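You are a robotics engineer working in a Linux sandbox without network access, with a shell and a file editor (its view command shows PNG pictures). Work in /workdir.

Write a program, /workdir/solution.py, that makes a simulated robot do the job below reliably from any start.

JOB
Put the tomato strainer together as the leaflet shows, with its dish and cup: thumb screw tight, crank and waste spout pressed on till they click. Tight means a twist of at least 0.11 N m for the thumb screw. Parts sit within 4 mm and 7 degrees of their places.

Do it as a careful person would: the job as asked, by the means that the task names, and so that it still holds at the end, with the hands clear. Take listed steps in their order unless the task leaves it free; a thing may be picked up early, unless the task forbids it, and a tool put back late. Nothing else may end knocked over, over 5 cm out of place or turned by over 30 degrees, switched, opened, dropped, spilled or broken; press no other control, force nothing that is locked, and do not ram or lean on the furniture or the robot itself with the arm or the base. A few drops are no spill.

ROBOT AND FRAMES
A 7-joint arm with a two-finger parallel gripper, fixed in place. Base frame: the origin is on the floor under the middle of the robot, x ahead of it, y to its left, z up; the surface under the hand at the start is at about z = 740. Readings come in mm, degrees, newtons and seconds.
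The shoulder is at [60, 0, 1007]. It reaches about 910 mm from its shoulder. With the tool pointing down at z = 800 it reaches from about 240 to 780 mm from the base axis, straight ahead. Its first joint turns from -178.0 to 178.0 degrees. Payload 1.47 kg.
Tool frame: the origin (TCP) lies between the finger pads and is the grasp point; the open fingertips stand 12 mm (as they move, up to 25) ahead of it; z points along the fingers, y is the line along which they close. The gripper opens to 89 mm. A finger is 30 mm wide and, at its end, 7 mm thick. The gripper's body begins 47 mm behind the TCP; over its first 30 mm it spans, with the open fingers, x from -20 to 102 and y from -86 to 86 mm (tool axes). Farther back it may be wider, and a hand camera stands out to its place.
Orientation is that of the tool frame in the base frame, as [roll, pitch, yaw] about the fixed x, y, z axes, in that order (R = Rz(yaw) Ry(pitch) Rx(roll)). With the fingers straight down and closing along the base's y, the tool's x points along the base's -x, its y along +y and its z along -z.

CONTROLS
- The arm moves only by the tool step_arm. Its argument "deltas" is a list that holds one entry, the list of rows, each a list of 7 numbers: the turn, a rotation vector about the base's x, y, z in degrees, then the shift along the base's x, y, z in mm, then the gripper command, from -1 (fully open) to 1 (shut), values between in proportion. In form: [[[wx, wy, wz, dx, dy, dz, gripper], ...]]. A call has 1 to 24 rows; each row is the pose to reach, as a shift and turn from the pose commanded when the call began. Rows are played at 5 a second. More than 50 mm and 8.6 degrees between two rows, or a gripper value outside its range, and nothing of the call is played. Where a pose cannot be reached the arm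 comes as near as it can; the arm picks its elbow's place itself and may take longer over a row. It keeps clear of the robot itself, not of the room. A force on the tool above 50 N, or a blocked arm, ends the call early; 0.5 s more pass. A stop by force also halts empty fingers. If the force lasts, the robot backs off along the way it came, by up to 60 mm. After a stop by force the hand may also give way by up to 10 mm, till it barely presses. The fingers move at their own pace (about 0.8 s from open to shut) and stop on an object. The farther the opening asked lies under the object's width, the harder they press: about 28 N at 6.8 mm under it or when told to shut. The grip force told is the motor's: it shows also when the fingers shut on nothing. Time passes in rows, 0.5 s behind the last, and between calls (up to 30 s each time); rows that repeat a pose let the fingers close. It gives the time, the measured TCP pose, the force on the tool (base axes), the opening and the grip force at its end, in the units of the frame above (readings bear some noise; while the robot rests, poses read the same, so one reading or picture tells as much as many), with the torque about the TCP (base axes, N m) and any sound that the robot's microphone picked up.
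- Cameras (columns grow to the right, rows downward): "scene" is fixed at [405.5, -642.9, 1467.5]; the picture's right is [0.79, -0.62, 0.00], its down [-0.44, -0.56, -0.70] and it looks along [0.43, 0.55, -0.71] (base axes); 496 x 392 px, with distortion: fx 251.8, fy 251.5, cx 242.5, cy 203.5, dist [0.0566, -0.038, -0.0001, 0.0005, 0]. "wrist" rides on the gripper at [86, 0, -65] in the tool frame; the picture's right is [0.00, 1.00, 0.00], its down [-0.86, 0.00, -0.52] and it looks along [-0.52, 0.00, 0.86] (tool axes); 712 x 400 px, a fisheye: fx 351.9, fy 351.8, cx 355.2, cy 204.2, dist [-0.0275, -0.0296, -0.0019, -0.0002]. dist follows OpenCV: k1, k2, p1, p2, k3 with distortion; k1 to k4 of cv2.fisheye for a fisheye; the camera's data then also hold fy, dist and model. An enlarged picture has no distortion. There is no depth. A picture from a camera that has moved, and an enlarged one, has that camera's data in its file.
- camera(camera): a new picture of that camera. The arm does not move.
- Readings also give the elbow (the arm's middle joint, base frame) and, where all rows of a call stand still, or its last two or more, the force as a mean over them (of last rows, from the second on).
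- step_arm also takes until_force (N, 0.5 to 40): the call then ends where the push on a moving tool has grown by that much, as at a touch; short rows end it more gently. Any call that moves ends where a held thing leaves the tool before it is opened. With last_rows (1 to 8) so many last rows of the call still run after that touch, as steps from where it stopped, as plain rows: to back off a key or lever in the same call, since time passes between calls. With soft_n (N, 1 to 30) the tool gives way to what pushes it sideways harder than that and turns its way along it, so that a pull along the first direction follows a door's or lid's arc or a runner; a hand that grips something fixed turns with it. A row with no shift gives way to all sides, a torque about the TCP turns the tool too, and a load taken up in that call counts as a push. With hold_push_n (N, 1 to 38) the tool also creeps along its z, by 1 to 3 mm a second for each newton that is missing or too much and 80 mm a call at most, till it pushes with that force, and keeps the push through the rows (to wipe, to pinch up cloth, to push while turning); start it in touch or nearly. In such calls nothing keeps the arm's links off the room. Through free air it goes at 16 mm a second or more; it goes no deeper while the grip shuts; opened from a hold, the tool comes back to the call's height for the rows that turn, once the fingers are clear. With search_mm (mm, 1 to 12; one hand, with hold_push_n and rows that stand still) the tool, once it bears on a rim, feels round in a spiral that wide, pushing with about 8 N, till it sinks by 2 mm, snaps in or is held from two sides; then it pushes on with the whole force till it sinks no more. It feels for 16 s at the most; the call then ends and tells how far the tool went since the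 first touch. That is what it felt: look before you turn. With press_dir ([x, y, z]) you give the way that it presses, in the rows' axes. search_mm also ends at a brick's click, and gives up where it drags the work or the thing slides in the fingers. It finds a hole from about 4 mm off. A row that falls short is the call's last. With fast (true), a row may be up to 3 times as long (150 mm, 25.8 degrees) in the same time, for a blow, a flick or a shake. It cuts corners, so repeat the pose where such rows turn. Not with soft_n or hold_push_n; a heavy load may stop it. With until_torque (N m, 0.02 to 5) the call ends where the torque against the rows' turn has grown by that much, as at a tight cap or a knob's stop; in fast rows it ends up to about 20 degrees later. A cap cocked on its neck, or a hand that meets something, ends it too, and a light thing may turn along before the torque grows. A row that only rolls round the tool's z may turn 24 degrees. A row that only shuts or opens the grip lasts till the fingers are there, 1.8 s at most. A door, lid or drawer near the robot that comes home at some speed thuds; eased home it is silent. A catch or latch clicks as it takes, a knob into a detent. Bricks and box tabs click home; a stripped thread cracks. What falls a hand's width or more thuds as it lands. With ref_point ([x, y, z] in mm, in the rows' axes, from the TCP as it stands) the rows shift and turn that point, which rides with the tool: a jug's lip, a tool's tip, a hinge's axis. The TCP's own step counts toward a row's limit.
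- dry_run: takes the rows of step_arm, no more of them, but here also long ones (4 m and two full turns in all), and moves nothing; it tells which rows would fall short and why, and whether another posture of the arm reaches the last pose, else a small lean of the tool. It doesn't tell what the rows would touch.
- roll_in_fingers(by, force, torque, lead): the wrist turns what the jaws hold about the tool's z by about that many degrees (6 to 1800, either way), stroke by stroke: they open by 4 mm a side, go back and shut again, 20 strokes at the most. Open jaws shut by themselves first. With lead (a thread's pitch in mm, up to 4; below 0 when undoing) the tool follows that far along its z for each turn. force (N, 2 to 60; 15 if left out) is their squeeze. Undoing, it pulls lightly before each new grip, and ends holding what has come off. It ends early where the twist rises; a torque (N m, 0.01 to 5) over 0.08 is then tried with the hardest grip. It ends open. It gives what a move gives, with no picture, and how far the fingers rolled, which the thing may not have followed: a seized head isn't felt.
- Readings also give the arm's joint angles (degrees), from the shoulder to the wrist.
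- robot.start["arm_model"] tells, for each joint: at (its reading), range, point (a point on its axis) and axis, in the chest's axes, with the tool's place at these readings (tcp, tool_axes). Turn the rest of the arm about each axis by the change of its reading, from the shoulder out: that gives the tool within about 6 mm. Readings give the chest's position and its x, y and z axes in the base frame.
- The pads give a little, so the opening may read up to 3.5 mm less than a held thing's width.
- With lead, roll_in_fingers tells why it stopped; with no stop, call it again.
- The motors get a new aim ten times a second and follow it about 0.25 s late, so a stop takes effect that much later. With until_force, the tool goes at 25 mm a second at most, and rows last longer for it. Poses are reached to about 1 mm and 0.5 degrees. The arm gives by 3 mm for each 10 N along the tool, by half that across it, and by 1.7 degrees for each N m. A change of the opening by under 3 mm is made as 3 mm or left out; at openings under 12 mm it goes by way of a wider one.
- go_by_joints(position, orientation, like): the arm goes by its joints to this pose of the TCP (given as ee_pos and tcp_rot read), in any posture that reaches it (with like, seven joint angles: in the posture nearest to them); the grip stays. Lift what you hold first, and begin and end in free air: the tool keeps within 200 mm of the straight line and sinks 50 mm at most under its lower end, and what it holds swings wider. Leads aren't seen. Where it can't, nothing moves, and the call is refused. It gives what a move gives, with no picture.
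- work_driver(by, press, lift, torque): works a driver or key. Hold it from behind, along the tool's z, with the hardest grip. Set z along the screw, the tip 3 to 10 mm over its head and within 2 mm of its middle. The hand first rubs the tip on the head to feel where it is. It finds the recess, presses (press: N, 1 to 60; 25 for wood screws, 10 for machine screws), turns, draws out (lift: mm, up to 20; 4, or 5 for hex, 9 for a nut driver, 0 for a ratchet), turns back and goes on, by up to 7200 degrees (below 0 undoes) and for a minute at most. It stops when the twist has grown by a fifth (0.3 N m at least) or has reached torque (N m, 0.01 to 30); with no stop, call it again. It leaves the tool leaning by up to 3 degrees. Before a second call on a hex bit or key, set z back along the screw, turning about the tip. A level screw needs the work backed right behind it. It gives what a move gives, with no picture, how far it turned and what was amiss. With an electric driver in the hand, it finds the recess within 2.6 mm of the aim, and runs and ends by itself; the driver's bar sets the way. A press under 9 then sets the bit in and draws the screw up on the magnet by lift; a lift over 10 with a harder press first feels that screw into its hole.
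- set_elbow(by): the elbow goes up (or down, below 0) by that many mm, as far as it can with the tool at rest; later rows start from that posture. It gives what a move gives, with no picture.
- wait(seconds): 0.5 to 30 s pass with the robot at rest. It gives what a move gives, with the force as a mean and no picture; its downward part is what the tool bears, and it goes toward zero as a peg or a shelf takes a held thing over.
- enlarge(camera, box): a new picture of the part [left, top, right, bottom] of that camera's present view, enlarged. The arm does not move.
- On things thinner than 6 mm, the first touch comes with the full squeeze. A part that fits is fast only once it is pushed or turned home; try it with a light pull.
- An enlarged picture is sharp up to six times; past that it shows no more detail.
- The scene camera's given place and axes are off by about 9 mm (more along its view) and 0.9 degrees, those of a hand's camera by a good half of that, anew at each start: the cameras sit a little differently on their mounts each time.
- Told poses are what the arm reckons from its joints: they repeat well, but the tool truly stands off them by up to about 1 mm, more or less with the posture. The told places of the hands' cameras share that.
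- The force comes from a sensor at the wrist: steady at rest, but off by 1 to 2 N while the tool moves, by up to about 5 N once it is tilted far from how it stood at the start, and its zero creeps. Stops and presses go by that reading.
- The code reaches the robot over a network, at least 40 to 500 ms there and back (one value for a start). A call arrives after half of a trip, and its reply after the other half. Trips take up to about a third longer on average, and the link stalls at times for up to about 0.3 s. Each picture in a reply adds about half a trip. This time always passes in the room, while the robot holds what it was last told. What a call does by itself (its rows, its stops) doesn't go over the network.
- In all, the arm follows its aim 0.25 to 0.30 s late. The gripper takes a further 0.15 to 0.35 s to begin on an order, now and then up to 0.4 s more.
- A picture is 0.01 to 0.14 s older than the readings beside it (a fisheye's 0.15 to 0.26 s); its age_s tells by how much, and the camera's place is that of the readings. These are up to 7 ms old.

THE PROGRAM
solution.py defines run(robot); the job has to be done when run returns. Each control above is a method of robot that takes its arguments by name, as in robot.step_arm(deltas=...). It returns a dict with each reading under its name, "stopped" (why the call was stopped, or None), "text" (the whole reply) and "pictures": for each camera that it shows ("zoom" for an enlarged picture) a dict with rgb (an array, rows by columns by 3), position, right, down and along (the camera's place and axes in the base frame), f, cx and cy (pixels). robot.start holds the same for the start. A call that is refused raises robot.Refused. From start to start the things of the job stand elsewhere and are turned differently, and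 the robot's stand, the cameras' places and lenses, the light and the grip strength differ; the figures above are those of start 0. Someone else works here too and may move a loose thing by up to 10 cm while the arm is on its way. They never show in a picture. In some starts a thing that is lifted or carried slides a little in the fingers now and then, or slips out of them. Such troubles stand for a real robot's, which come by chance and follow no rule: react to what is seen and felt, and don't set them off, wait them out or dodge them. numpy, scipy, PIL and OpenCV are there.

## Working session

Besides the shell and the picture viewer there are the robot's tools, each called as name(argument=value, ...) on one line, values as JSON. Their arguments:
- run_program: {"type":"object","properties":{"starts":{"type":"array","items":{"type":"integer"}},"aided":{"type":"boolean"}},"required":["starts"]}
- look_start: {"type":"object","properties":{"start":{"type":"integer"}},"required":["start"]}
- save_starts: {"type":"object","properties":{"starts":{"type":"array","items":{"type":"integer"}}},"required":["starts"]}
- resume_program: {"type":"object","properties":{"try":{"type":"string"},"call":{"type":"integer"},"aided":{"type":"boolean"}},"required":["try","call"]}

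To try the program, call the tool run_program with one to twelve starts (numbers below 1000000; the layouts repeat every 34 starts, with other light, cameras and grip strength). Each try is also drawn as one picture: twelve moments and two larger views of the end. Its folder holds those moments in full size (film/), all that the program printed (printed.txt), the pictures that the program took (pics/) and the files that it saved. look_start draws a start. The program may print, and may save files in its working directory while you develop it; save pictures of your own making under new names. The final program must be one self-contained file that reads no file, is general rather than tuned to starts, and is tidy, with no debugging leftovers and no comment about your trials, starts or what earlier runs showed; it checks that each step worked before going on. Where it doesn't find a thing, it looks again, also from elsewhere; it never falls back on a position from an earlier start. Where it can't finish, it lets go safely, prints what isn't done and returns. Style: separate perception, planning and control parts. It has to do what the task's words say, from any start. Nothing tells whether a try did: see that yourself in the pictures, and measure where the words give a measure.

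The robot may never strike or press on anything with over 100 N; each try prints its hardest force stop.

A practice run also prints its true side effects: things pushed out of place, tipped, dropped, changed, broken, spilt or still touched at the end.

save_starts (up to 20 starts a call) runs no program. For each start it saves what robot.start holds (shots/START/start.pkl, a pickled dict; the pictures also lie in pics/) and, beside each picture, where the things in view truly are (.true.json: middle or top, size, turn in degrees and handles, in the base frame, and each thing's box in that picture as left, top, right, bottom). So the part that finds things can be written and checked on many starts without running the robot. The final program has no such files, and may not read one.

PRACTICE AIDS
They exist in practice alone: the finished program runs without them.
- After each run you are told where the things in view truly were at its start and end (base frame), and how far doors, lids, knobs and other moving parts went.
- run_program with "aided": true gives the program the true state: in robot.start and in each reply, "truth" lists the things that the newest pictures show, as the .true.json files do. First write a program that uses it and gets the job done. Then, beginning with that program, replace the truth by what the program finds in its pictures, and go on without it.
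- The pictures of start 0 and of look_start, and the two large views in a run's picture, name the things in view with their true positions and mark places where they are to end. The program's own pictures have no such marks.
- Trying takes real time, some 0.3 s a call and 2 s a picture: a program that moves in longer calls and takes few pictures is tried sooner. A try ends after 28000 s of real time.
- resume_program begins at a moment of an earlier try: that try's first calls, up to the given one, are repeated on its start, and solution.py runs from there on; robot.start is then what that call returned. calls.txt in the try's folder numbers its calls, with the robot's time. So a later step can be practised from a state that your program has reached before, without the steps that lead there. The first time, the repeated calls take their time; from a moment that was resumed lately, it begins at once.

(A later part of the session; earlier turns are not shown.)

View /workdir/tmp/m.png

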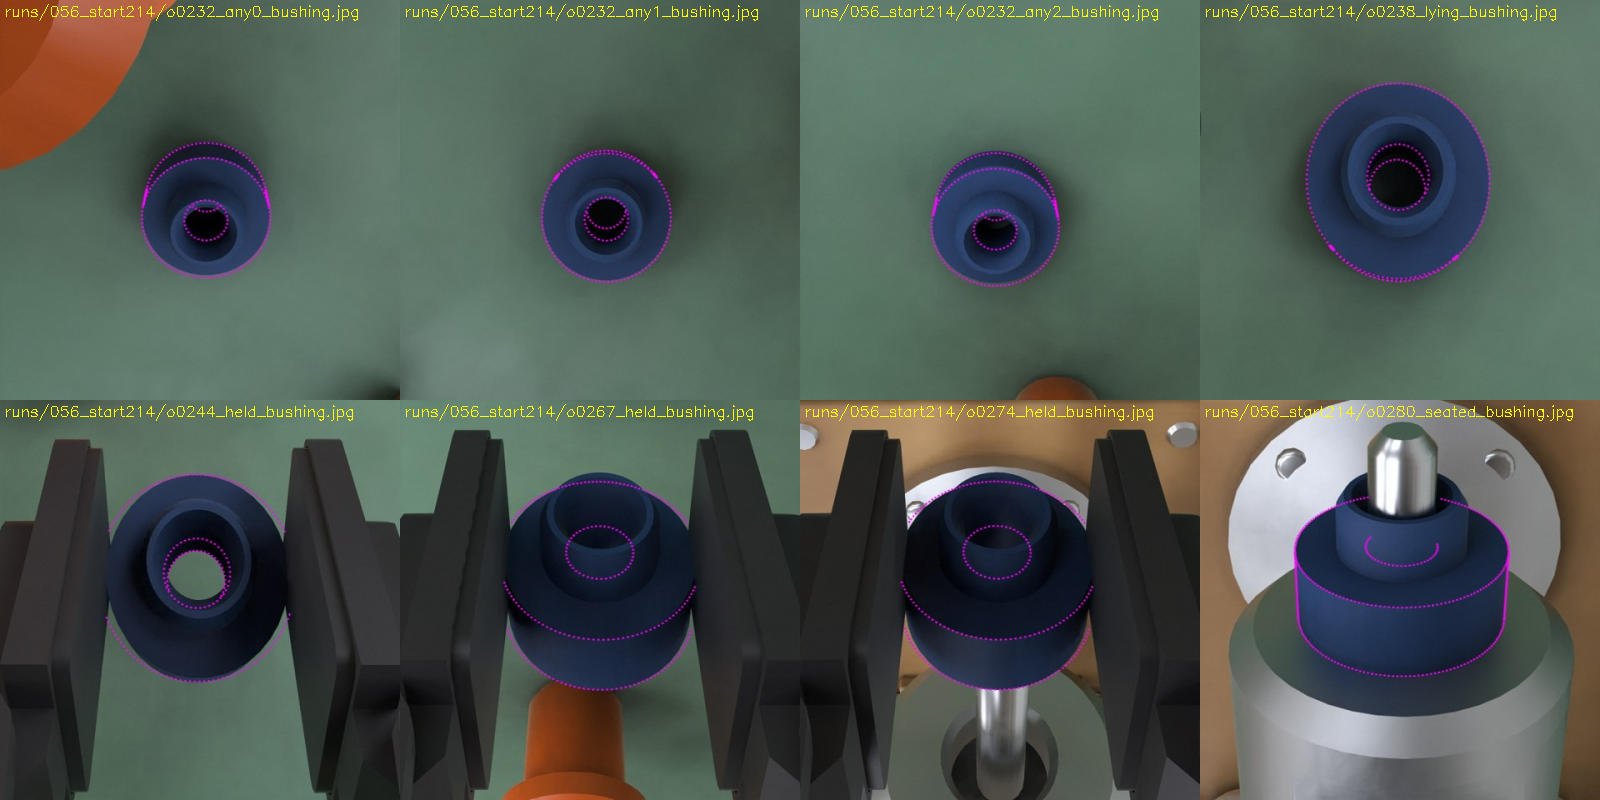

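```bash
cd /workdir && sed -n 60,192p src/20_view.py; sed -n 60,150p src/25_find.py
```

```text
    def scale_at(self, point):
        """Pixels to the mm."""
        return self.focal[0] / norm(point - self.eye)


class Matches:
    """The picture's edges that lie nearest to a shape's, within reach (mm)."""
    FAINT, CLEAR = 0.7, 3.0

    def __init__(self, view, shape, T, reach):
        self.view = view
        scale = view.scale_at(apply(T, shape.centre))
        points, tangents = shape.edges(T, view.eye, max(7 / scale, shape.radius / 50))
        pixels = view.project(points)
        along = view.project(points + 0.1 * tangents) - pixels
        keep = view.holds(pixels, 4) & (np.linalg.norm(along, axis=1) > 0.025 * scale)
        self.in_picture = int(keep.sum())
        for cover, place in view.covers:
            if cover is not shape:
                keep[keep] = ~cover.hides(place, points[keep], view.eye)
        self.points = apply(inverse(T), points[keep])
        self.count = int(keep.sum())
        along = unit(along[keep])
        self.normals = along[:, ::-1] * (-1, 1)
        self.span = max(reach * scale, 2.0)
        self.targets, self.weights = pixels[keep], np.zeros(self.count)
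        if self.count:
            self.search(along)

    def search(self, along):
        step = max(self.span / 20, 0.5)
        offsets = np.arange(-int(self.span / step) - 4, int(self.span / step) + 5) * step
        line = self.targets[:, None] + offsets[:, None] * self.normals[:, None]
        profile = np.mean([cv2.remap(self.view.lab, np.float32(line + k * along[:, None]), None, cv2.INTER_LINEAR,
                                     borderMode=cv2.BORDER_REPLICATE) for k in (-3, -1, 1, 3)], axis=0)
        slope = gaussian_filter1d(profile, 1.3, axis=1, order=1, mode='nearest')
        strength = np.linalg.norm(slope, axis=2) / min(step, 1.0)
        before, here, after = strength[:, :-2], strength[:, 1:-1], strength[:, 2:]
        peaks = (here >= before) & (here > after) & (here > self.FAINT) & (np.abs(offsets[1:-1]) <= self.span)
        score = peaks * np.sqrt(here) * np.exp(-(offsets[1:-1] / self.span) ** 2)
        pick = np.arange(self.count), score.argmax(1)
        a, b, c = before[pick], here[pick], after[pick]
        found = offsets[1:-1][pick[1]] + step * np.clip(0.5 * (c - a) / np.maximum(2 * b - a - c, 1e-6), -1, 1)
        self.targets = self.targets + found[:, None] * self.normals
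        self.weights = peaks[pick] * np.minimum(b / self.CLEAR, 1.0)

    def errors(self, T):
        return ((self.view.project(apply(T, self.points)) - self.targets) * self.normals).sum(1)

    def linearised(self, T):
        """Points, errors (pixels), the errors' gradients by the points, and robust weights."""
        points, errors = apply(T, self.points), self.errors(T)
        gradients = np.column_stack([(self.errors(shifted(T, 0.05 * axis)) - errors) / 0.05 for axis in (X, Y, Z)])
        return points, errors, gradients, self.weights / (1 + (errors / max(self.span / 5, 0.7)) ** 2) ** 1.5


def motion_columns(points, gradients, frame):
    """How errors change as the points shift along (mm) and turn about (degrees) a frame's axes."""
    turning = np.cross(points - frame[:3, 3], gradients) * np.pi / 180
    return np.hstack([gradients @ frame[:3, :3], turning @ frame[:3, :3]])


def motion(six):
    return pose(six[:3], rot(six[3:]))


EDGE_NOISE = 2.5  # pixels; generous, since the errors of neighbouring points go together


def fit_pose(shape, guess, views, spread, frame=None, reaches=(4, 2, 1, 0.5)):
    """Refines a pose.  spread: how far the guess may be off along and about the frame's axes."""
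    if frame is None:
        frame = pose(apply(guess, shape.centre))
    six, T = np.zeros(6), guess
    prior = np.diag(1 / np.square(spread))
    for reach in reaches:
        matches = [Matches(view, shape, T, reach) for view in views]
        for _ in range(4):
            H, g = prior.copy(), prior @ six
            for match in matches:
                points, errors, gradients, weights = match.linearised(T)
                J = motion_columns(points, gradients, frame @ pose(six[:3]))
                H += J.T @ (J * weights[:, None]) / EDGE_NOISE ** 2
                g += J.T @ (weights * errors) / EDGE_NOISE ** 2
            six = six - np.linalg.solve(H, g)
            T = frame @ motion(six) @ inverse(frame) @ guess
    return T


def agreement(shape, T, views):
    """Share of the shape's visible edges that the pictures show at their place; each may be shifted a little.

    An edge counts the more, the fewer others tell the same about the pose.  What is all but hidden counts little.
    """
    hits, columns, in_picture = [], [], 0
    for view in views:
        here = T
        if len(views) > 1:
            here = fit_pose(shape, T, [view], (0.3, 0.3, 0.3, 0.01, 0.01, 0.01), reaches=(1.2, 0.6))
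        match = Matches(view, shape, here, 2 * shape.exact_to)
        points, errors, gradients, _ = match.linearised(here)
        hits.append(match.weights * (np.abs(errors) < max(match.span / 2, 1.2)))
        columns.append(motion_columns(points, gradients, pose(apply(here, shape.centre))))
        in_picture += match.in_picture
    hits, J = np.concatenate(hits), np.vstack(columns)
    weights = (J @ np.linalg.inv(J.T @ J + np.eye(6)) * J).sum(1) + 6 / max(len(hits), 1)
    return hits @ weights / max(weights.sum(), 1) * min(len(hits) / max(0.2 * in_picture, 30), 1)


def fit_stand_and_mount(seen, mount, views):
    """Fits the stand's pose and the camera's seat on the hand to views, given where each view shows the stand."""
    spread = [50, 50, 0.6, 0.06, 0.06, 20] + [6, 6, 6, 1, 1, 1] + [0.35, 0.35, 0.35, 0.04, 0.04, 0.04] * len(views)
    prior, state = np.diag(1 / np.square(spread)), np.zeros(len(spread))
    T = stand = pose((*seen[0][:2, 3], TABLE), rot(Z * heading(seen[0][:3, 0])))
    for first in (True, False, False):
        matches = [Matches(view, STAND, place if first else T, 0.8) for view, place in zip(views, seen)]
        for _ in range(3):
            H, g = prior.copy(), prior @ state
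            for i, match in enumerate(matches):
                points, errors, gradients, weights = match.linearised(T)
                weights = match.weights if first else weights
                J = np.zeros((len(points), len(state)))
                J[:, :6] = motion_columns(points, gradients, T)
                J[:, 6:12] = J[:, 12 + 6 * i:18 + 6 * i] = -motion_columns(points, gradients, match.view.camera)
                H += J.T @ (J * weights[:, None]) / EDGE_NOISE ** 2
                g += J.T @ (weights * errors) / EDGE_NOISE ** 2
            state = state - np.linalg.solve(H, g)
            T, seat = stand @ motion(state[:6]), mount @ motion(state[6:12])
            for i, view in enumerate(views):
                view.camera = view.tool @ seat @ motion(state[12 + 6 * i:18 + 6 * i])
    return T, seat


    corners = np.split(np.int32(np.clip(pixels, -2000, 3000) * 8), np.cumsum([len(lump) for _, lump in shape.lumps]))
    for i in np.argsort(shape.lump_centres @ T[2, :3]):
        cv2.fillConvexPoly(canvas, cv2.convexHull(corners[i]), COLOURS.index(shape.lumps[i][0]), shift=3)
    return canvas


def drawing(shape, T, view):
    return paint(shape, T, view.project(apply(T, shape.points)), view.size)


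class Search:
    """Looks for one thing in some views; what the other known things account for is left out."""

    def __init__(self, name, views, known):
        self.shape, self.views, self.colour = SHAPES[name], views, COLOURS.index(MARKS[name][0])
        self.mark = np.array(MARKS[name][1], float)
        self.maps = []
        for view in views:
            colours = view.colours.copy()
            for other, T in known.items():
                if other != name:
                    drawn = grown(drawing(SHAPES[other], T, view), 7 if other == 'leaflet' else 2)
                    taken = drawn > 0 if other == 'leaflet' else CREDIT[drawn, colours] > 0
                    colours[taken & ((colours != WOOD) | (self.colour == WOOD) | (other == 'leaflet'))] = HIDDEN
            self.maps.append(colours)

    def score(self, T):
        """Near 1 where the outline at T fills a patch of the right colours in all views."""
        credit = area = 0.0
        for view, colours in zip(self.views, self.maps):
            pixels = view.project(apply(T, self.shape.points))
            band = int(np.clip(0.15 * self.shape.radius * view.scale_at(T[:3, 3]), 3, 12))
            low = np.maximum(pixels.min(0) - band, 0).astype(int)
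            high = np.minimum(pixels.max(0) + band + 2, view.size).astype(int)
            if np.any(high - low < 2):
                continue
            drawn, seen = paint(self.shape, T, pixels - low, high - low), colours[low[1]:high[1], low[0]:high[0]]
            around = (grown(np.uint8(drawn == self.colour), band) > 0) & (drawn == 0)
            credit += CREDIT[drawn, seen].sum() - np.sum(around & (seen == self.colour))
            area += np.sum((drawn > 0) * np.where(seen == HIDDEN, 0.15, 1.0))
        return credit / (area + 40)

    def seeds(self, height):
        """Where the middles of patches of the thing's colour would lie at that height."""
        found = []
        for view, colours in zip(self.views, self.maps):
            patch = cv2.morphologyEx(np.uint8(colours == self.colour), cv2.MORPH_CLOSE, np.ones((3, 3)))
            for erosion in (3, 9, 21):
                _, _, stats, middles = cv2.connectedComponentsWithStats(cv2.erode(patch, np.ones((erosion,) * 2)))
                for stat, middle in zip(stats[1:], middles[1:]):
                    point = view.at_height(middle, height)[0]
                    span = (max(stat[2:4]) + erosion) / view.scale_at(point)
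                    if (0.3 < span / self.shape.radius < 4 and norm(point[:2]) < 1150
                            and all(norm(point - other) > 0.25 * self.shape.radius for other in found)):
                        found.append(point)
        return found

    def climb(self, T, free=False):
        """Slides and turns the thing as long as its score grows; if free, also lifts and tilts it."""
        score, step = self.score(T), 0.15 * self.shape.radius
        while step > 0.7:
            turn = np.degrees(step / self.shape.radius)
            tries = [shifted(T, sign * step * axis) for axis in ((X, Y, Z) if free else (X, Y)) for sign in (1, -1)]
            tries += [turned(T, sign * turn * axis, apply(T, self.mark))
                      for axis in ((X, Y, Z) if free else (Z,)) for sign in (1, -1)]
            scores = [self.score(t) for t in tries]
            if max(scores) > score + 1e-3:
                T, score = tries[int(np.argmax(scores))], max(scores)
            else:
                step /= 2
        return score, T

    def candidates(self, ways, possible=lambda point: True):
        """Scores and poses, the best first.  ways: poses whose place on the table and turn about z are open."""
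        tries = []
        for way in ways:
            yaws = (0,) if self.shape.round and abs(way[2, 2]) > 0.99 else range(0, 360, 30)
            for seed in filter(possible, self.seeds(apply(way, self.mark)[2])):
                poses = (turned(way, Z * yaw, (0, 0, 0)) for yaw in yaws)
                poses = (shifted(T, seed - apply(T, self.mark)) for T in poses)
                tries += best_first((self.score(T), T) for T in poses)[:2]
        return best_first(self.climb(T) for _, T in best_first(tries)[:4 + len(ways)])

    def guesses_round(self, rough, ways):
        """The likeliest pose near a rough one for each way to lie, and some that are lifted or tilted."""
        centre = apply(rough, self.shape.centre)
        found = [self.candidates([way], lambda point: norm((point - centre)[:2]) < self.shape.radius + 25)
                 for way in ways]
        guesses = [rough] + [some[0][1] for some in found if some]
        freed = [T for _, T in best_first(self.climb(T, free=True) for T in guesses)[:2]]
        return guesses + freed + self.tumbled(freed[0])
```

```bash
cd /workdir && wc -l src/*.py && cat src/25_find.py
```

```text
   116 src/00_head.py
   215 src/10_shapes.py
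    89 src/15_parts.py
   144 src/17_arm.py
   127 src/18_steps.py
   192 src/20_view.py
   302 src/25_find.py
    61 src/30_paths.py
   101 src/32_room.py
   111 src/33_route.py
   234 src/35_plan.py
    89 src/40_arm.py
    54 src/45_eyes.py
   227 src/50_hand.py
   458 src/60_job.py
  2520 total
# =============================================================================
# Perception: finding things by their colours and outlines
# =============================================================================

COLOURS = ('table', 'wood', 'orange', 'yellow', 'blue', 'black', 'pale', 'hidden')
WOOD, HIDDEN = COLOURS.index('wood'), COLOURS.index('hidden')

# What a pixel of a colour (column) counts where a thing's colour (row) should be seen.
CREDIT = np.array([[0, 0, 0, 0, 0, 0, 0, 0],
                   [-1, 1, 0, 0, 0, 0, 0, 0],
                   [-1, -0.3, 1, -0.3, -0.5, -0.3, -0.5, 0],
                   [-1, -0.3, 0.5, 1, -0.5, -0.3, -0.5, 0],
                   [-1, -0.7, -0.5, -0.5, 1, 0.3, -0.3, 0],
                   [-1, -0.7, -0.5, -0.5, 0, 1, 0, 0],
                   [-1, -0.7, -0.5, -0.5, -0.5, 0.5, 1, 0]])


def table_tone(views):
    """The logarithm of the table's green, by which colours are told in any light."""
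    pixels = np.log(np.vstack([cv2.blur(view.rgb, (3, 3))[::4, ::4].reshape(-1, 3) for view in views]) + 4.0)
    green = (pixels[:, 0] - pixels[:, 1] < -0.1) & (pixels[:, 2] - pixels[:, 1] < -0.03)
    return np.median(pixels[green] if green.any() else pixels, axis=0)


def colour_map(view, tone, hand):
    """Each pixel's colour.  The hand and the room round the table count as hidden."""
    light = np.log(cv2.GaussianBlur(view.rgb.astype(np.float32), (0, 0), 0.8) + 4) - tone
    red, blue, bright = light[..., 0] - light[..., 1], light[..., 2] - light[..., 1], light[..., 1]
    rules = {'yellow': (blue < -0.5) & (red < 0.75), 'orange': red > 0.7, 'blue': blue - red > 0.25,
             'wood': (red > 0.25) & (red - blue > 0.33), 'table': (red + blue < 0.2) & (np.abs(bright + 0.1) < 0.6),
             'black': bright < -0.35}
    colours = np.select(list(rules.values()), [COLOURS.index(c) for c in rules], COLOURS.index('pale')).astype(np.uint8)
    hidden = (colours == COLOURS.index('black')) & (grown(drawing(hand, view.tool, view), 18) > 0)
    table = cv2.findNonZero(cv2.erode(np.uint8(colours == 0), np.ones((7, 7))))
    if table is not None and view.fisheye is not None:
        room = cv2.fillConvexPoly(np.ones_like(colours), cv2.convexHull(table), 0)
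        hidden |= (room > 0) & ((colours != COLOURS.index('orange')) | (bright < -1))
    colours[hidden] = HIDDEN
    return colours


def table_outline(views):
    """The corners of as much of the table top as the views show."""
    points = []
    for view in views:
        _, labels, stats, _ = cv2.connectedComponentsWithStats(cv2.erode(np.uint8(view.colours == 0), np.ones((9, 9))))
        if len(stats) > 1:
            points.append(view.at_height(np.argwhere(labels == 1 + stats[1:, 4].argmax())[::20, ::-1], TABLE))
    points = np.vstack(points)[:, :2]
    return cv2.convexHull(np.float32(points[np.linalg.norm(points, axis=1) < 1300]))


def grown(mask, pixels):
    return cv2.dilate(mask, np.ones((2 * pixels + 1, 2 * pixels + 1), np.uint8))


def paint(shape, T, pixels, size):
    """A picture of a shape's colours (0: none), given where its points fall."""
    canvas = np.zeros(size[::-1], np.uint8)
    corners = np.split(np.int32(np.clip(pixels, -2000, 3000) * 8), np.cumsum([len(lump) for _, lump in shape.lumps]))
    for i in np.argsort(shape.lump_centres @ T[2, :3]):
        cv2.fillConvexPoly(canvas, cv2.convexHull(corners[i]), COLOURS.index(shape.lumps[i][0]), shift=3)
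    return canvas


def drawing(shape, T, view):
    return paint(shape, T, view.project(apply(T, shape.points)), view.size)


class Search:
    """Looks for one thing in some views; what the other known things account for is left out."""

    def __init__(self, name, views, known):
        self.shape, self.views, self.colour = SHAPES[name], views, COLOURS.index(MARKS[name][0])
        self.mark = np.array(MARKS[name][1], float)
        self.maps = []
        for view in views:
            colours = view.colours.copy()
            for other, T in known.items():
                if other != name:
                    drawn = grown(drawing(SHAPES[other], T, view), 7 if other == 'leaflet' else 2)
                    taken = drawn > 0 if other == 'leaflet' else CREDIT[drawn, colours] > 0
                    colours[taken & ((colours != WOOD) | (self.colour == WOOD) | (other == 'leaflet'))] = HIDDEN
            self.maps.append(colours)

    def score(self, T):
        """Near 1 where the outline at T fills a patch of the right colours in all views."""
        credit = area = 0.0
        for view, colours in zip(self.views, self.maps):
            pixels = view.project(apply(T, self.shape.points))
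            band = int(np.clip(0.15 * self.shape.radius * view.scale_at(T[:3, 3]), 3, 12))
            low = np.maximum(pixels.min(0) - band, 0).astype(int)
            high = np.minimum(pixels.max(0) + band + 2, view.size).astype(int)
            if np.any(high - low < 2):
                continue
            drawn, seen = paint(self.shape, T, pixels - low, high - low), colours[low[1]:high[1], low[0]:high[0]]
            around = (grown(np.uint8(drawn == self.colour), band) > 0) & (drawn == 0)
            credit += CREDIT[drawn, seen].sum() - np.sum(around & (seen == self.colour))
            area += np.sum((drawn > 0) * np.where(seen == HIDDEN, 0.15, 1.0))
        return credit / (area + 40)

    def seeds(self, height):
        """Where the middles of patches of the thing's colour would lie at that height."""
        found = []
        for view, colours in zip(self.views, self.maps):
            patch = cv2.morphologyEx(np.uint8(colours == self.colour), cv2.MORPH_CLOSE, np.ones((3, 3)))
            for erosion in (3, 9, 21):
                _, _, stats, middles = cv2.connectedComponentsWithStats(cv2.erode(patch, np.ones((erosion,) * 2)))
                for stat, middle in zip(stats[1:], middles[1:]):
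                    point = view.at_height(middle, height)[0]
                    span = (max(stat[2:4]) + erosion) / view.scale_at(point)
                    if (0.3 < span / self.shape.radius < 4 and norm(point[:2]) < 1150
                            and all(norm(point - other) > 0.25 * self.shape.radius for other in found)):
                        found.append(point)
        return found

    def climb(self, T, free=False):
        """Slides and turns the thing as long as its score grows; if free, also lifts and tilts it."""
        score, step = self.score(T), 0.15 * self.shape.radius
        while step > 0.7:
            turn = np.degrees(step / self.shape.radius)
            tries = [shifted(T, sign * step * axis) for axis in ((X, Y, Z) if free else (X, Y)) for sign in (1, -1)]
            tries += [turned(T, sign * turn * axis, apply(T, self.mark))
                      for axis in ((X, Y, Z) if free else (Z,)) for sign in (1, -1)]
            scores = [self.score(t) for t in tries]
            if max(scores) > score + 1e-3:
                T, score = tries[int(np.argmax(scores))], max(scores)
            else:
                step /= 2
        return score, T

    def candidates(self, ways, possible=lambda point: True):
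        """Scores and poses, the best first.  ways: poses whose place on the table and turn about z are open."""
        tries = []
        for way in ways:
            yaws = (0,) if self.shape.round and abs(way[2, 2]) > 0.99 else range(0, 360, 30)
            for seed in filter(possible, self.seeds(apply(way, self.mark)[2])):
                poses = (turned(way, Z * yaw, (0, 0, 0)) for yaw in yaws)
                poses = (shifted(T, seed - apply(T, self.mark)) for T in poses)
                tries += best_first((self.score(T), T) for T in poses)[:2]
        return best_first(self.climb(T) for _, T in best_first(tries)[:4 + len(ways)])

    def guesses_round(self, rough, ways):
        """The likeliest pose near a rough one for each way to lie, and some that are lifted or tilted."""
        centre = apply(rough, self.shape.centre)
        found = [self.candidates([way], lambda point: norm((point - centre)[:2]) < self.shape.radius + 25)
                 for way in ways]
        guesses = [rough] + [some[0][1] for some in found if some]
        freed = [T for _, T in best_first(self.climb(T, free=True) for T in guesses)[:2]]
        return guesses + freed + self.tumbled(freed[0])

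    def tumbled(self, T):
        """The likeliest poses at any tilt that have the thing's mark where T has it, or higher."""
        mark = apply(T, self.mark)
        spins = [rot(Z * spin) @ rot(X * flip) for spin in range(0, 360, 20) for flip in (0, 180)]
        turns = [*(T[:3, :3] @ spins), *Rotation.random(250, 0).as_matrix()]
        poses = (pose(mark + Z * lift - R @ self.mark, R) for R in turns for lift in (0, 18, 40))
        rough = self.distinct(best_first((self.score(P), P) for P in poses), 12)
        return self.distinct(best_first(self.climb(P, free=True) for P in rough), 5)

    def distinct(self, scored, count):
        """The first few of some scored poses that are turned differently."""
        picked = []
        for _, T in scored:
            turns = [angle_between(T[:3, 2], P[:3, 2]) if self.shape.round else turn_between(T, P) for P in picked]
            if len(picked) < count and min(turns, default=180) > 18:
                picked.append(T)
        return picked


def best_first(scored):
    return sorted(scored, key=itemgetter(0), reverse=True)


# =============================================================================
# Perception: where a part is exactly
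# =============================================================================

class Squeezed(Shape):
    """A soft thing, narrowed along a direction of the base frame."""

    def __init__(self, shape, direction, share):
        super().__init__(*shape.solids)
        self.direction, self.share = direction, share

    def edges(self, T, eye, spacing):
        points, tangents = super().edges(T, eye, spacing)
        return points - (1 - self.share) * np.outer((points - T[:3, 3]) @ self.direction, self.direction), tangents


def sight(shape, guesses, views, spread, axes, enough):
    """The best agreement and pose of fits from each guess, narrow and then wide, up to one that is good enough."""
    best = 0.0, guesses[0]
    for guess, reaches in product(guesses, ((1.5, 1, 0.7, 0.5), (7, 3.5, 1.7, 0.8, 0.5))):
        T = fit_pose(shape, guess, views, spread, pose(apply(guess, shape.centre), axes), reaches)
        best = max(best, (agreement(shape, T, views), T), key=itemgetter(0))
        if best[0] > enough:
            break
    return best


def lookalikes(name, T):
    """Poses whose outlines can't be told from T's from afar."""
    if name == 'auger':
        return [T @ pose(axes=rot(Z * spin)) for spin in range(0, 360, 60)]
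    if name in ('spout', 'bushing'):
        return [T, turned(T, T[:3, 0] * 180, apply(T, SHAPES[name].centre))]
    return [T]


def level_axes(T):
    return axes_from(Z, T[:3, 2] if abs(T[2, 2]) < 0.9 else X)


def sight_lying(name, guess, views):
    """A part that rests on something, at the guess's height and tilt."""
    spread = (10, 10, 1.8, 0.9, 0.9, 10) if name == 'hopper' else (10, 10, 0.6, 30 if name == 'auger' else 0.5, 0.5, 10)
    return sight(SHAPES[name], lookalikes(name, guess), views, spread, level_axes(guess), enough=1)


def polished(fit, attempt, enough):
    """Tries for a better fit near the last one as long as that helps."""
    for _ in range(5):
        before = fit[0]
        if before < enough:
            fit = best_first([fit, attempt(fit[1])])[0]
        if fit[0] < before + 0.015:
            break
    return fit


def sight_anyhow(name, guesses, views):
    """A part that may lie in any way."""
    shape, spread = SHAPES[name], (10, 10, 8, 30 if name == 'auger' else 10, 10, 10)

    def attempt(T):
        axes, centre = level_axes(T), apply(T, shape.centre)
        nudged = [T] + [shifted(T, side * step) for step in (*axes.T * 6, T[:3, 2] * 14) for side in (1, -1)]
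        nudged += [turned(T, side * 9 * axis, centre) for axis in axes.T[1:] for side in (1, -1)]
        return sight(shape, nudged, views, spread, axes, enough=0.8)

    best = 0.0, guesses[0]
    for fit in best_first(sight_lying(name, T, views) for T in guesses)[:4]:
        if best[0] < 0.75:
            best = best_first([best, polished(fit, attempt, 0.8)])[0]
    return best


def sight_held(name, held, view):
    """A part in the fingers, where it may have slid.  Returns the agreement and its pose in the tool frame."""
    tool, shapes = view.tool, [SHAPES[name]]
    if name == 'bushing':
        shapes = [Squeezed(SHAPES[name], tool[:3, 1], share) for share in (0.92, 0.94, 0.96, 0.98)]
    spread = (4, 0.5, 4, 8 if name == 'auger' else 2, 7, 2)

    def best_of(T, pitches, shifts):
        guesses = [tool @ turned(pose((x, 0, z)), Y * pitch, (0, 0, 14)) @ inverse(tool) @ T
                   for pitch, x, z in product(pitches, shifts, shifts)]
        fits = [sight(shape, guesses, [view], spread, tool[:3, :3], enough=1) for shape in shapes]
        return max(fits, key=lambda fit: fit[0] - 0.03 * min(norm((fit[1] - T)[:3, 3]), 5))

    fit = best_of(tool @ held, (0,), (0,))
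    if fit[0] < 0.7 or not is_near(fit[1], tool @ held, 1.2, 1.5):
        fit = best_first([(fit[0] + 0.025, fit[1]), best_of(tool @ held, (0, 7, -7, 14, -14), (0, 5, -5))])[0]
        if fit[0] < 0.65:
            fit = best_first([fit, best_of(tool @ held, (23, -23, 35, -35, 50, -50), (0, 6, -6))])[0]
        fit = polished(fit, lambda T: best_of(T, (0, 3.5, -3.5), (0, 2.5, -2.5)), enough=1)
    return fit[0], inverse(tool) @ fit[1]


def sight_stand(guess, view):
    """The stand in one view, whose camera may sit well off its told place, most of all along its view."""
    rough, best = Search('stand', [view], {}).climb(guess)[1], (0.0, guess)
    for T in [guess] + [shifted(rough, view.camera[:3, 2] * depth) for depth in (0, 9, -9, 18, -18)]:
        if best[0] < 0.78:
            T = fit_pose(STAND, T, [view], (6, 6, 6, 1, 1, 2), reaches=(6, 4, 2, 1))
            best = best_first([best, (agreement(STAND, T, [view]), T)])[0]
    return best


def sight_stand_and_mount(stand, mount, views):
    """The stand, and the camera's seat on the hand.  Views that agree badly at first join in a later round."""
    for _ in range(3):
        fits = [(*sight_stand(stand, view), view) for view in views]
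        least = 0.75 * max(fit[0] for fit in fits)
        seen, good = zip(*((T, view) for quality, T, view in fits if quality >= least))
        stand, mount = fit_stand_and_mount(seen, mount, good)
        for view in views:
            view.camera = view.tool @ mount
    return np.median([agreement(STAND, stand, [view]) for view in views]), stand, mount


def sight_seated(name, guess, views):
    """A part in its seat, which leaves it little play but along and about its own z."""
    sideways = 3 if name in ('dish', 'cup', 'plunger') else 1.2
    guesses = [guess @ pose((0, 0, along)) for along in (0, 4, -4, 9, -9)]
    if name == 'crank':
        guesses = [guess @ pose(axes=rot(Z * spin)) for spin in (0, 8, -8, 18, -18, 35, -35, 60, -60, 90, -90)]
    spread = (12, 12, 3, 2, 2, 12) if name == 'crank' else (sideways, sideways, 4, 2, 2, 12)
    return sight(SHAPES[name], guesses, views, spread, guess[:3, :3], enough=0.85)
```

```bash
cd /workdir && cat src/20_view.py && cat tmp/dev.py
```

```text
# =============================================================================
# Perception: pictures, and fitting shapes to their edges
# =============================================================================

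class View:
    """A picture of the hand's camera.  mount: the camera in the tool frame; covers: what may hide things."""

    def __init__(self, picture, tool, mount, covers=()):
        self.rgb = np.ascontiguousarray(picture['rgb'])
        self.camera = tool @ mount
        self.focal = np.array([picture['f'], picture.get('fy', picture['f'])])
        self.middle = np.array([picture['cx'], picture['cy']])
        self.fisheye = np.array(picture['dist']) if picture.get('model') == 'fisheye' else None
        self.tool = tool
        self.covers = list(covers)
        self.size = np.array(self.rgb.shape[1::-1])
        lab = cv2.cvtColor(self.rgb.astype(np.float32) / 255, cv2.COLOR_RGB2Lab)
        self.lab = cv2.GaussianBlur(lab * np.float32((1, 1.6, 1.6)), (0, 0), 0.7)

    def shrunk(self, times):
        """An enlarged picture with fewer pixels."""
        cx, cy = (self.middle + 0.5) / times - 0.5
        rgb = cv2.resize(self.rgb, None, fx=1 / times, fy=1 / times, interpolation=cv2.INTER_AREA)
        picture = {'rgb': rgb, 'f': self.focal[0] / times, 'fy': self.focal[1] / times, 'cx': cx, 'cy': cy}
        return View(picture, self.tool, inverse(self.tool) @ self.camera, self.covers)

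    @property
    def eye(self):
        return self.camera[:3, 3]

    def bend(self, angle):
        return angle * (1 + sum(k * angle ** (2 * i + 2) for i, k in enumerate(self.fisheye)))

    def project(self, points):
        c = apply(inverse(self.camera), np.atleast_2d(points))
        if self.fisheye is None:
            scale = 1 / np.maximum(c[:, 2], 1e-3)
        else:
            r = np.maximum(np.hypot(c[:, 0], c[:, 1]), 1e-9)
            angle = np.arctan2(r, c[:, 2])
            scale = np.where(angle < 1.3, self.bend(angle), angle) / r
        return self.middle + self.focal * c[:, :2] * scale[:, None]

    def rays(self, pixels):
        xy = (np.atleast_2d(pixels) - self.middle) / self.focal
        if self.fisheye is not None:
            angles = np.linspace(0, 1.3, 200)
            r = np.maximum(np.linalg.norm(xy, axis=1), 1e-9)
            xy = xy * (np.tan(np.interp(r, self.bend(angles), angles)) / r)[:, None]
        return unit(np.column_stack([xy, np.ones(len(xy))])) @ self.camera[:3, :3].T

    def at_height(self, pixels, z):
        """Where the rays of the pixels meet the level z."""
        rays = self.rays(pixels)
        return self.eye + rays * ((z - self.eye[2]) / np.minimum(rays[:, 2], -1e-3))[:, None]

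    def holds(self, pixels, margin=0):
        return np.all((pixels >= margin) & (pixels <= self.size - 1 - margin), axis=1)

    def scale_at(self, point):
        """Pixels to the mm."""
        return self.focal[0] / norm(point - self.eye)


class Matches:
    """The picture's edges that lie nearest to a shape's, within reach (mm)."""
    FAINT, CLEAR = 0.7, 3.0

    def __init__(self, view, shape, T, reach):
        self.view = view
        scale = view.scale_at(apply(T, shape.centre))
        points, tangents = shape.edges(T, view.eye, max(7 / scale, shape.radius / 50))
        pixels = view.project(points)
        along = view.project(points + 0.1 * tangents) - pixels
        keep = view.holds(pixels, 4) & (np.linalg.norm(along, axis=1) > 0.025 * scale)
        self.in_picture = int(keep.sum())
        for cover, place in view.covers:
            if cover is not shape:
                keep[keep] = ~cover.hides(place, points[keep], view.eye)
        self.points = apply(inverse(T), points[keep])
        self.count = int(keep.sum())
        along = unit(along[keep])
        self.normals = along[:, ::-1] * (-1, 1)
        self.span = max(reach * scale, 2.0)
        self.targets, self.weights = pixels[keep], np.zeros(self.count)
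        if self.count:
            self.search(along)

    def search(self, along):
        step = max(self.span / 20, 0.5)
        offsets = np.arange(-int(self.span / step) - 4, int(self.span / step) + 5) * step
        line = self.targets[:, None] + offsets[:, None] * self.normals[:, None]
        profile = np.mean([cv2.remap(self.view.lab, np.float32(line + k * along[:, None]), None, cv2.INTER_LINEAR,
                                     borderMode=cv2.BORDER_REPLICATE) for k in (-3, -1, 1, 3)], axis=0)
        slope = gaussian_filter1d(profile, 1.3, axis=1, order=1, mode='nearest')
        strength = np.linalg.norm(slope, axis=2) / min(step, 1.0)
        before, here, after = strength[:, :-2], strength[:, 1:-1], strength[:, 2:]
        peaks = (here >= before) & (here > after) & (here > self.FAINT) & (np.abs(offsets[1:-1]) <= self.span)
        score = peaks * np.sqrt(here) * np.exp(-(offsets[1:-1] / self.span) ** 2)
        pick = np.arange(self.count), score.argmax(1)
        a, b, c = before[pick], here[pick], after[pick]
        found = offsets[1:-1][pick[1]] + step * np.clip(0.5 * (c - a) / np.maximum(2 * b - a - c, 1e-6), -1, 1)
        self.targets = self.targets + found[:, None] * self.normals
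        self.weights = peaks[pick] * np.minimum(b / self.CLEAR, 1.0)

    def errors(self, T):
        return ((self.view.project(apply(T, self.points)) - self.targets) * self.normals).sum(1)

    def linearised(self, T):
        """Points, errors (pixels), the errors' gradients by the points, and robust weights."""
        points, errors = apply(T, self.points), self.errors(T)
        gradients = np.column_stack([(self.errors(shifted(T, 0.05 * axis)) - errors) / 0.05 for axis in (X, Y, Z)])
        return points, errors, gradients, self.weights / (1 + (errors / max(self.span / 5, 0.7)) ** 2) ** 1.5


def motion_columns(points, gradients, frame):
    """How errors change as the points shift along (mm) and turn about (degrees) a frame's axes."""
    turning = np.cross(points - frame[:3, 3], gradients) * np.pi / 180
    return np.hstack([gradients @ frame[:3, :3], turning @ frame[:3, :3]])


def motion(six):
    return pose(six[:3], rot(six[3:]))


EDGE_NOISE = 2.5  # pixels; generous, since the errors of neighbouring points go together


def fit_pose(shape, guess, views, spread, frame=None, reaches=(4, 2, 1, 0.5)):
    """Refines a pose.  spread: how far the guess may be off along and about the frame's axes."""
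    if frame is None:
        frame = pose(apply(guess, shape.centre))
    six, T = np.zeros(6), guess
    prior = np.diag(1 / np.square(spread))
    for reach in reaches:
        matches = [Matches(view, shape, T, reach) for view in views]
        for _ in range(4):
            H, g = prior.copy(), prior @ six
            for match in matches:
                points, errors, gradients, weights = match.linearised(T)
                J = motion_columns(points, gradients, frame @ pose(six[:3]))
                H += J.T @ (J * weights[:, None]) / EDGE_NOISE ** 2
                g += J.T @ (weights * errors) / EDGE_NOISE ** 2
            six = six - np.linalg.solve(H, g)
            T = frame @ motion(six) @ inverse(frame) @ guess
    return T


def agreement(shape, T, views):
    """Share of the shape's visible edges that the pictures show at their place; each may be shifted a little.

    An edge counts the more, the fewer others tell the same about the pose.  What is all but hidden counts little.
    """
    hits, columns, in_picture = [], [], 0
    for view in views:
        here = T
        if len(views) > 1:
            here = fit_pose(shape, T, [view], (0.3, 0.3, 0.3, 0.01, 0.01, 0.01), reaches=(1.2, 0.6))
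        match = Matches(view, shape, here, 2 * shape.exact_to)
        points, errors, gradients, _ = match.linearised(here)
        hits.append(match.weights * (np.abs(errors) < max(match.span / 2, 1.2)))
        columns.append(motion_columns(points, gradients, pose(apply(here, shape.centre))))
        in_picture += match.in_picture
    hits, J = np.concatenate(hits), np.vstack(columns)
    weights = (J @ np.linalg.inv(J.T @ J + np.eye(6)) * J).sum(1) + 6 / max(len(hits), 1)
    return hits @ weights / max(weights.sum(), 1) * min(len(hits) / max(0.2 * in_picture, 30), 1)


def fit_stand_and_mount(seen, mount, views):
    """Fits the stand's pose and the camera's seat on the hand to views, given where each view shows the stand."""
    spread = [50, 50, 0.6, 0.06, 0.06, 20] + [6, 6, 6, 1, 1, 1] + [0.35, 0.35, 0.35, 0.04, 0.04, 0.04] * len(views)
    prior, state = np.diag(1 / np.square(spread)), np.zeros(len(spread))
    T = stand = pose((*seen[0][:2, 3], TABLE), rot(Z * heading(seen[0][:3, 0])))
    for first in (True, False, False):
        matches = [Matches(view, STAND, place if first else T, 0.8) for view, place in zip(views, seen)]
        for _ in range(3):
            H, g = prior.copy(), prior @ state
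            for i, match in enumerate(matches):
                points, errors, gradients, weights = match.linearised(T)
                weights = match.weights if first else weights
                J = np.zeros((len(points), len(state)))
                J[:, :6] = motion_columns(points, gradients, T)
                J[:, 6:12] = J[:, 12 + 6 * i:18 + 6 * i] = -motion_columns(points, gradients, match.view.camera)
                H += J.T @ (J * weights[:, None]) / EDGE_NOISE ** 2
                g += J.T @ (weights * errors) / EDGE_NOISE ** 2
            state = state - np.linalg.solve(H, g)
            T, seat = stand @ motion(state[:6]), mount @ motion(state[6:12])
            for i, view in enumerate(views):
                view.camera = view.tool @ seat @ motion(state[12 + 6 * i:18 + 6 * i])
    return T, seat


import glob,pickle,sys,time,os,json
sys.path.insert(0,'/workdir/tmp')
from mont import mont
for f in sorted(glob.glob('/workdir/src/*.py')): exec(compile(open(f).read(),f,'exec'))
np.set_printoptions(precision=2,suppress=True,linewidth=200)
def loadv(f,mount=np.eye(4)): return View(pickle.load(open('/workdir/runs/'+f+'.pkl','rb'))[0],mount)
def overlay(v,items,crop=True,size=640):
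    im=v.rgb[:,:,::-1].copy(); allp=[]
    for sh,T in items:
        p,_=sh.edges(T,v.eye,4/v.scale_at(apply(T,sh.centre))); 
        for c,pl in v.covers:
            if c is not sh: p=p[~c.hides(pl,p,v.eye)]
        u=v.project(p); allp.append(u[v.holds(u)])
    u=np.vstack(allp)
    if not len(u): return im
    lo=np.maximum(u.min(0)-25,0).astype(int); hi=np.minimum(u.max(0)+25,v.size).astype(int)
    if not crop: lo=np.zeros(2,int); hi=v.size
    s=size/max(hi-lo); im=cv2.resize(im[lo[1]:hi[1],lo[0]:hi[0]],None,fx=s,fy=s,interpolation=cv2.INTER_CUBIC)
    for q in (u-lo+0.5)*s-0.5: cv2.circle(im,(int(q[0]*16),int(q[1]*16)),10,(255,0,255),-1,cv2.LINE_AA,4)
    return im
def six(T): return np.r_[T[:3,3],rotvec(T[:3,:3])]

def unslim(d):
    v=View.__new__(View); v.__dict__.update(d); v.rgb=cv2.imdecode(d['png'],1)
    lab=cv2.cvtColor(v.rgb.astype(np.float32)/255,cv2.COLOR_RGB2Lab); v.lab=cv2.GaussianBlur(lab*np.float32((1,1.6,1.6)),(0,0),0.7)
    v.covers=[(hand_shape(d['gap']),v.tool)]+[(SHAPES[n],T) for n,T in d['covers']]; return v
def dump(f):
    g,vs,r=pickle.load(open(f,'rb')); return g,[unslim(v) for v in vs],r
```

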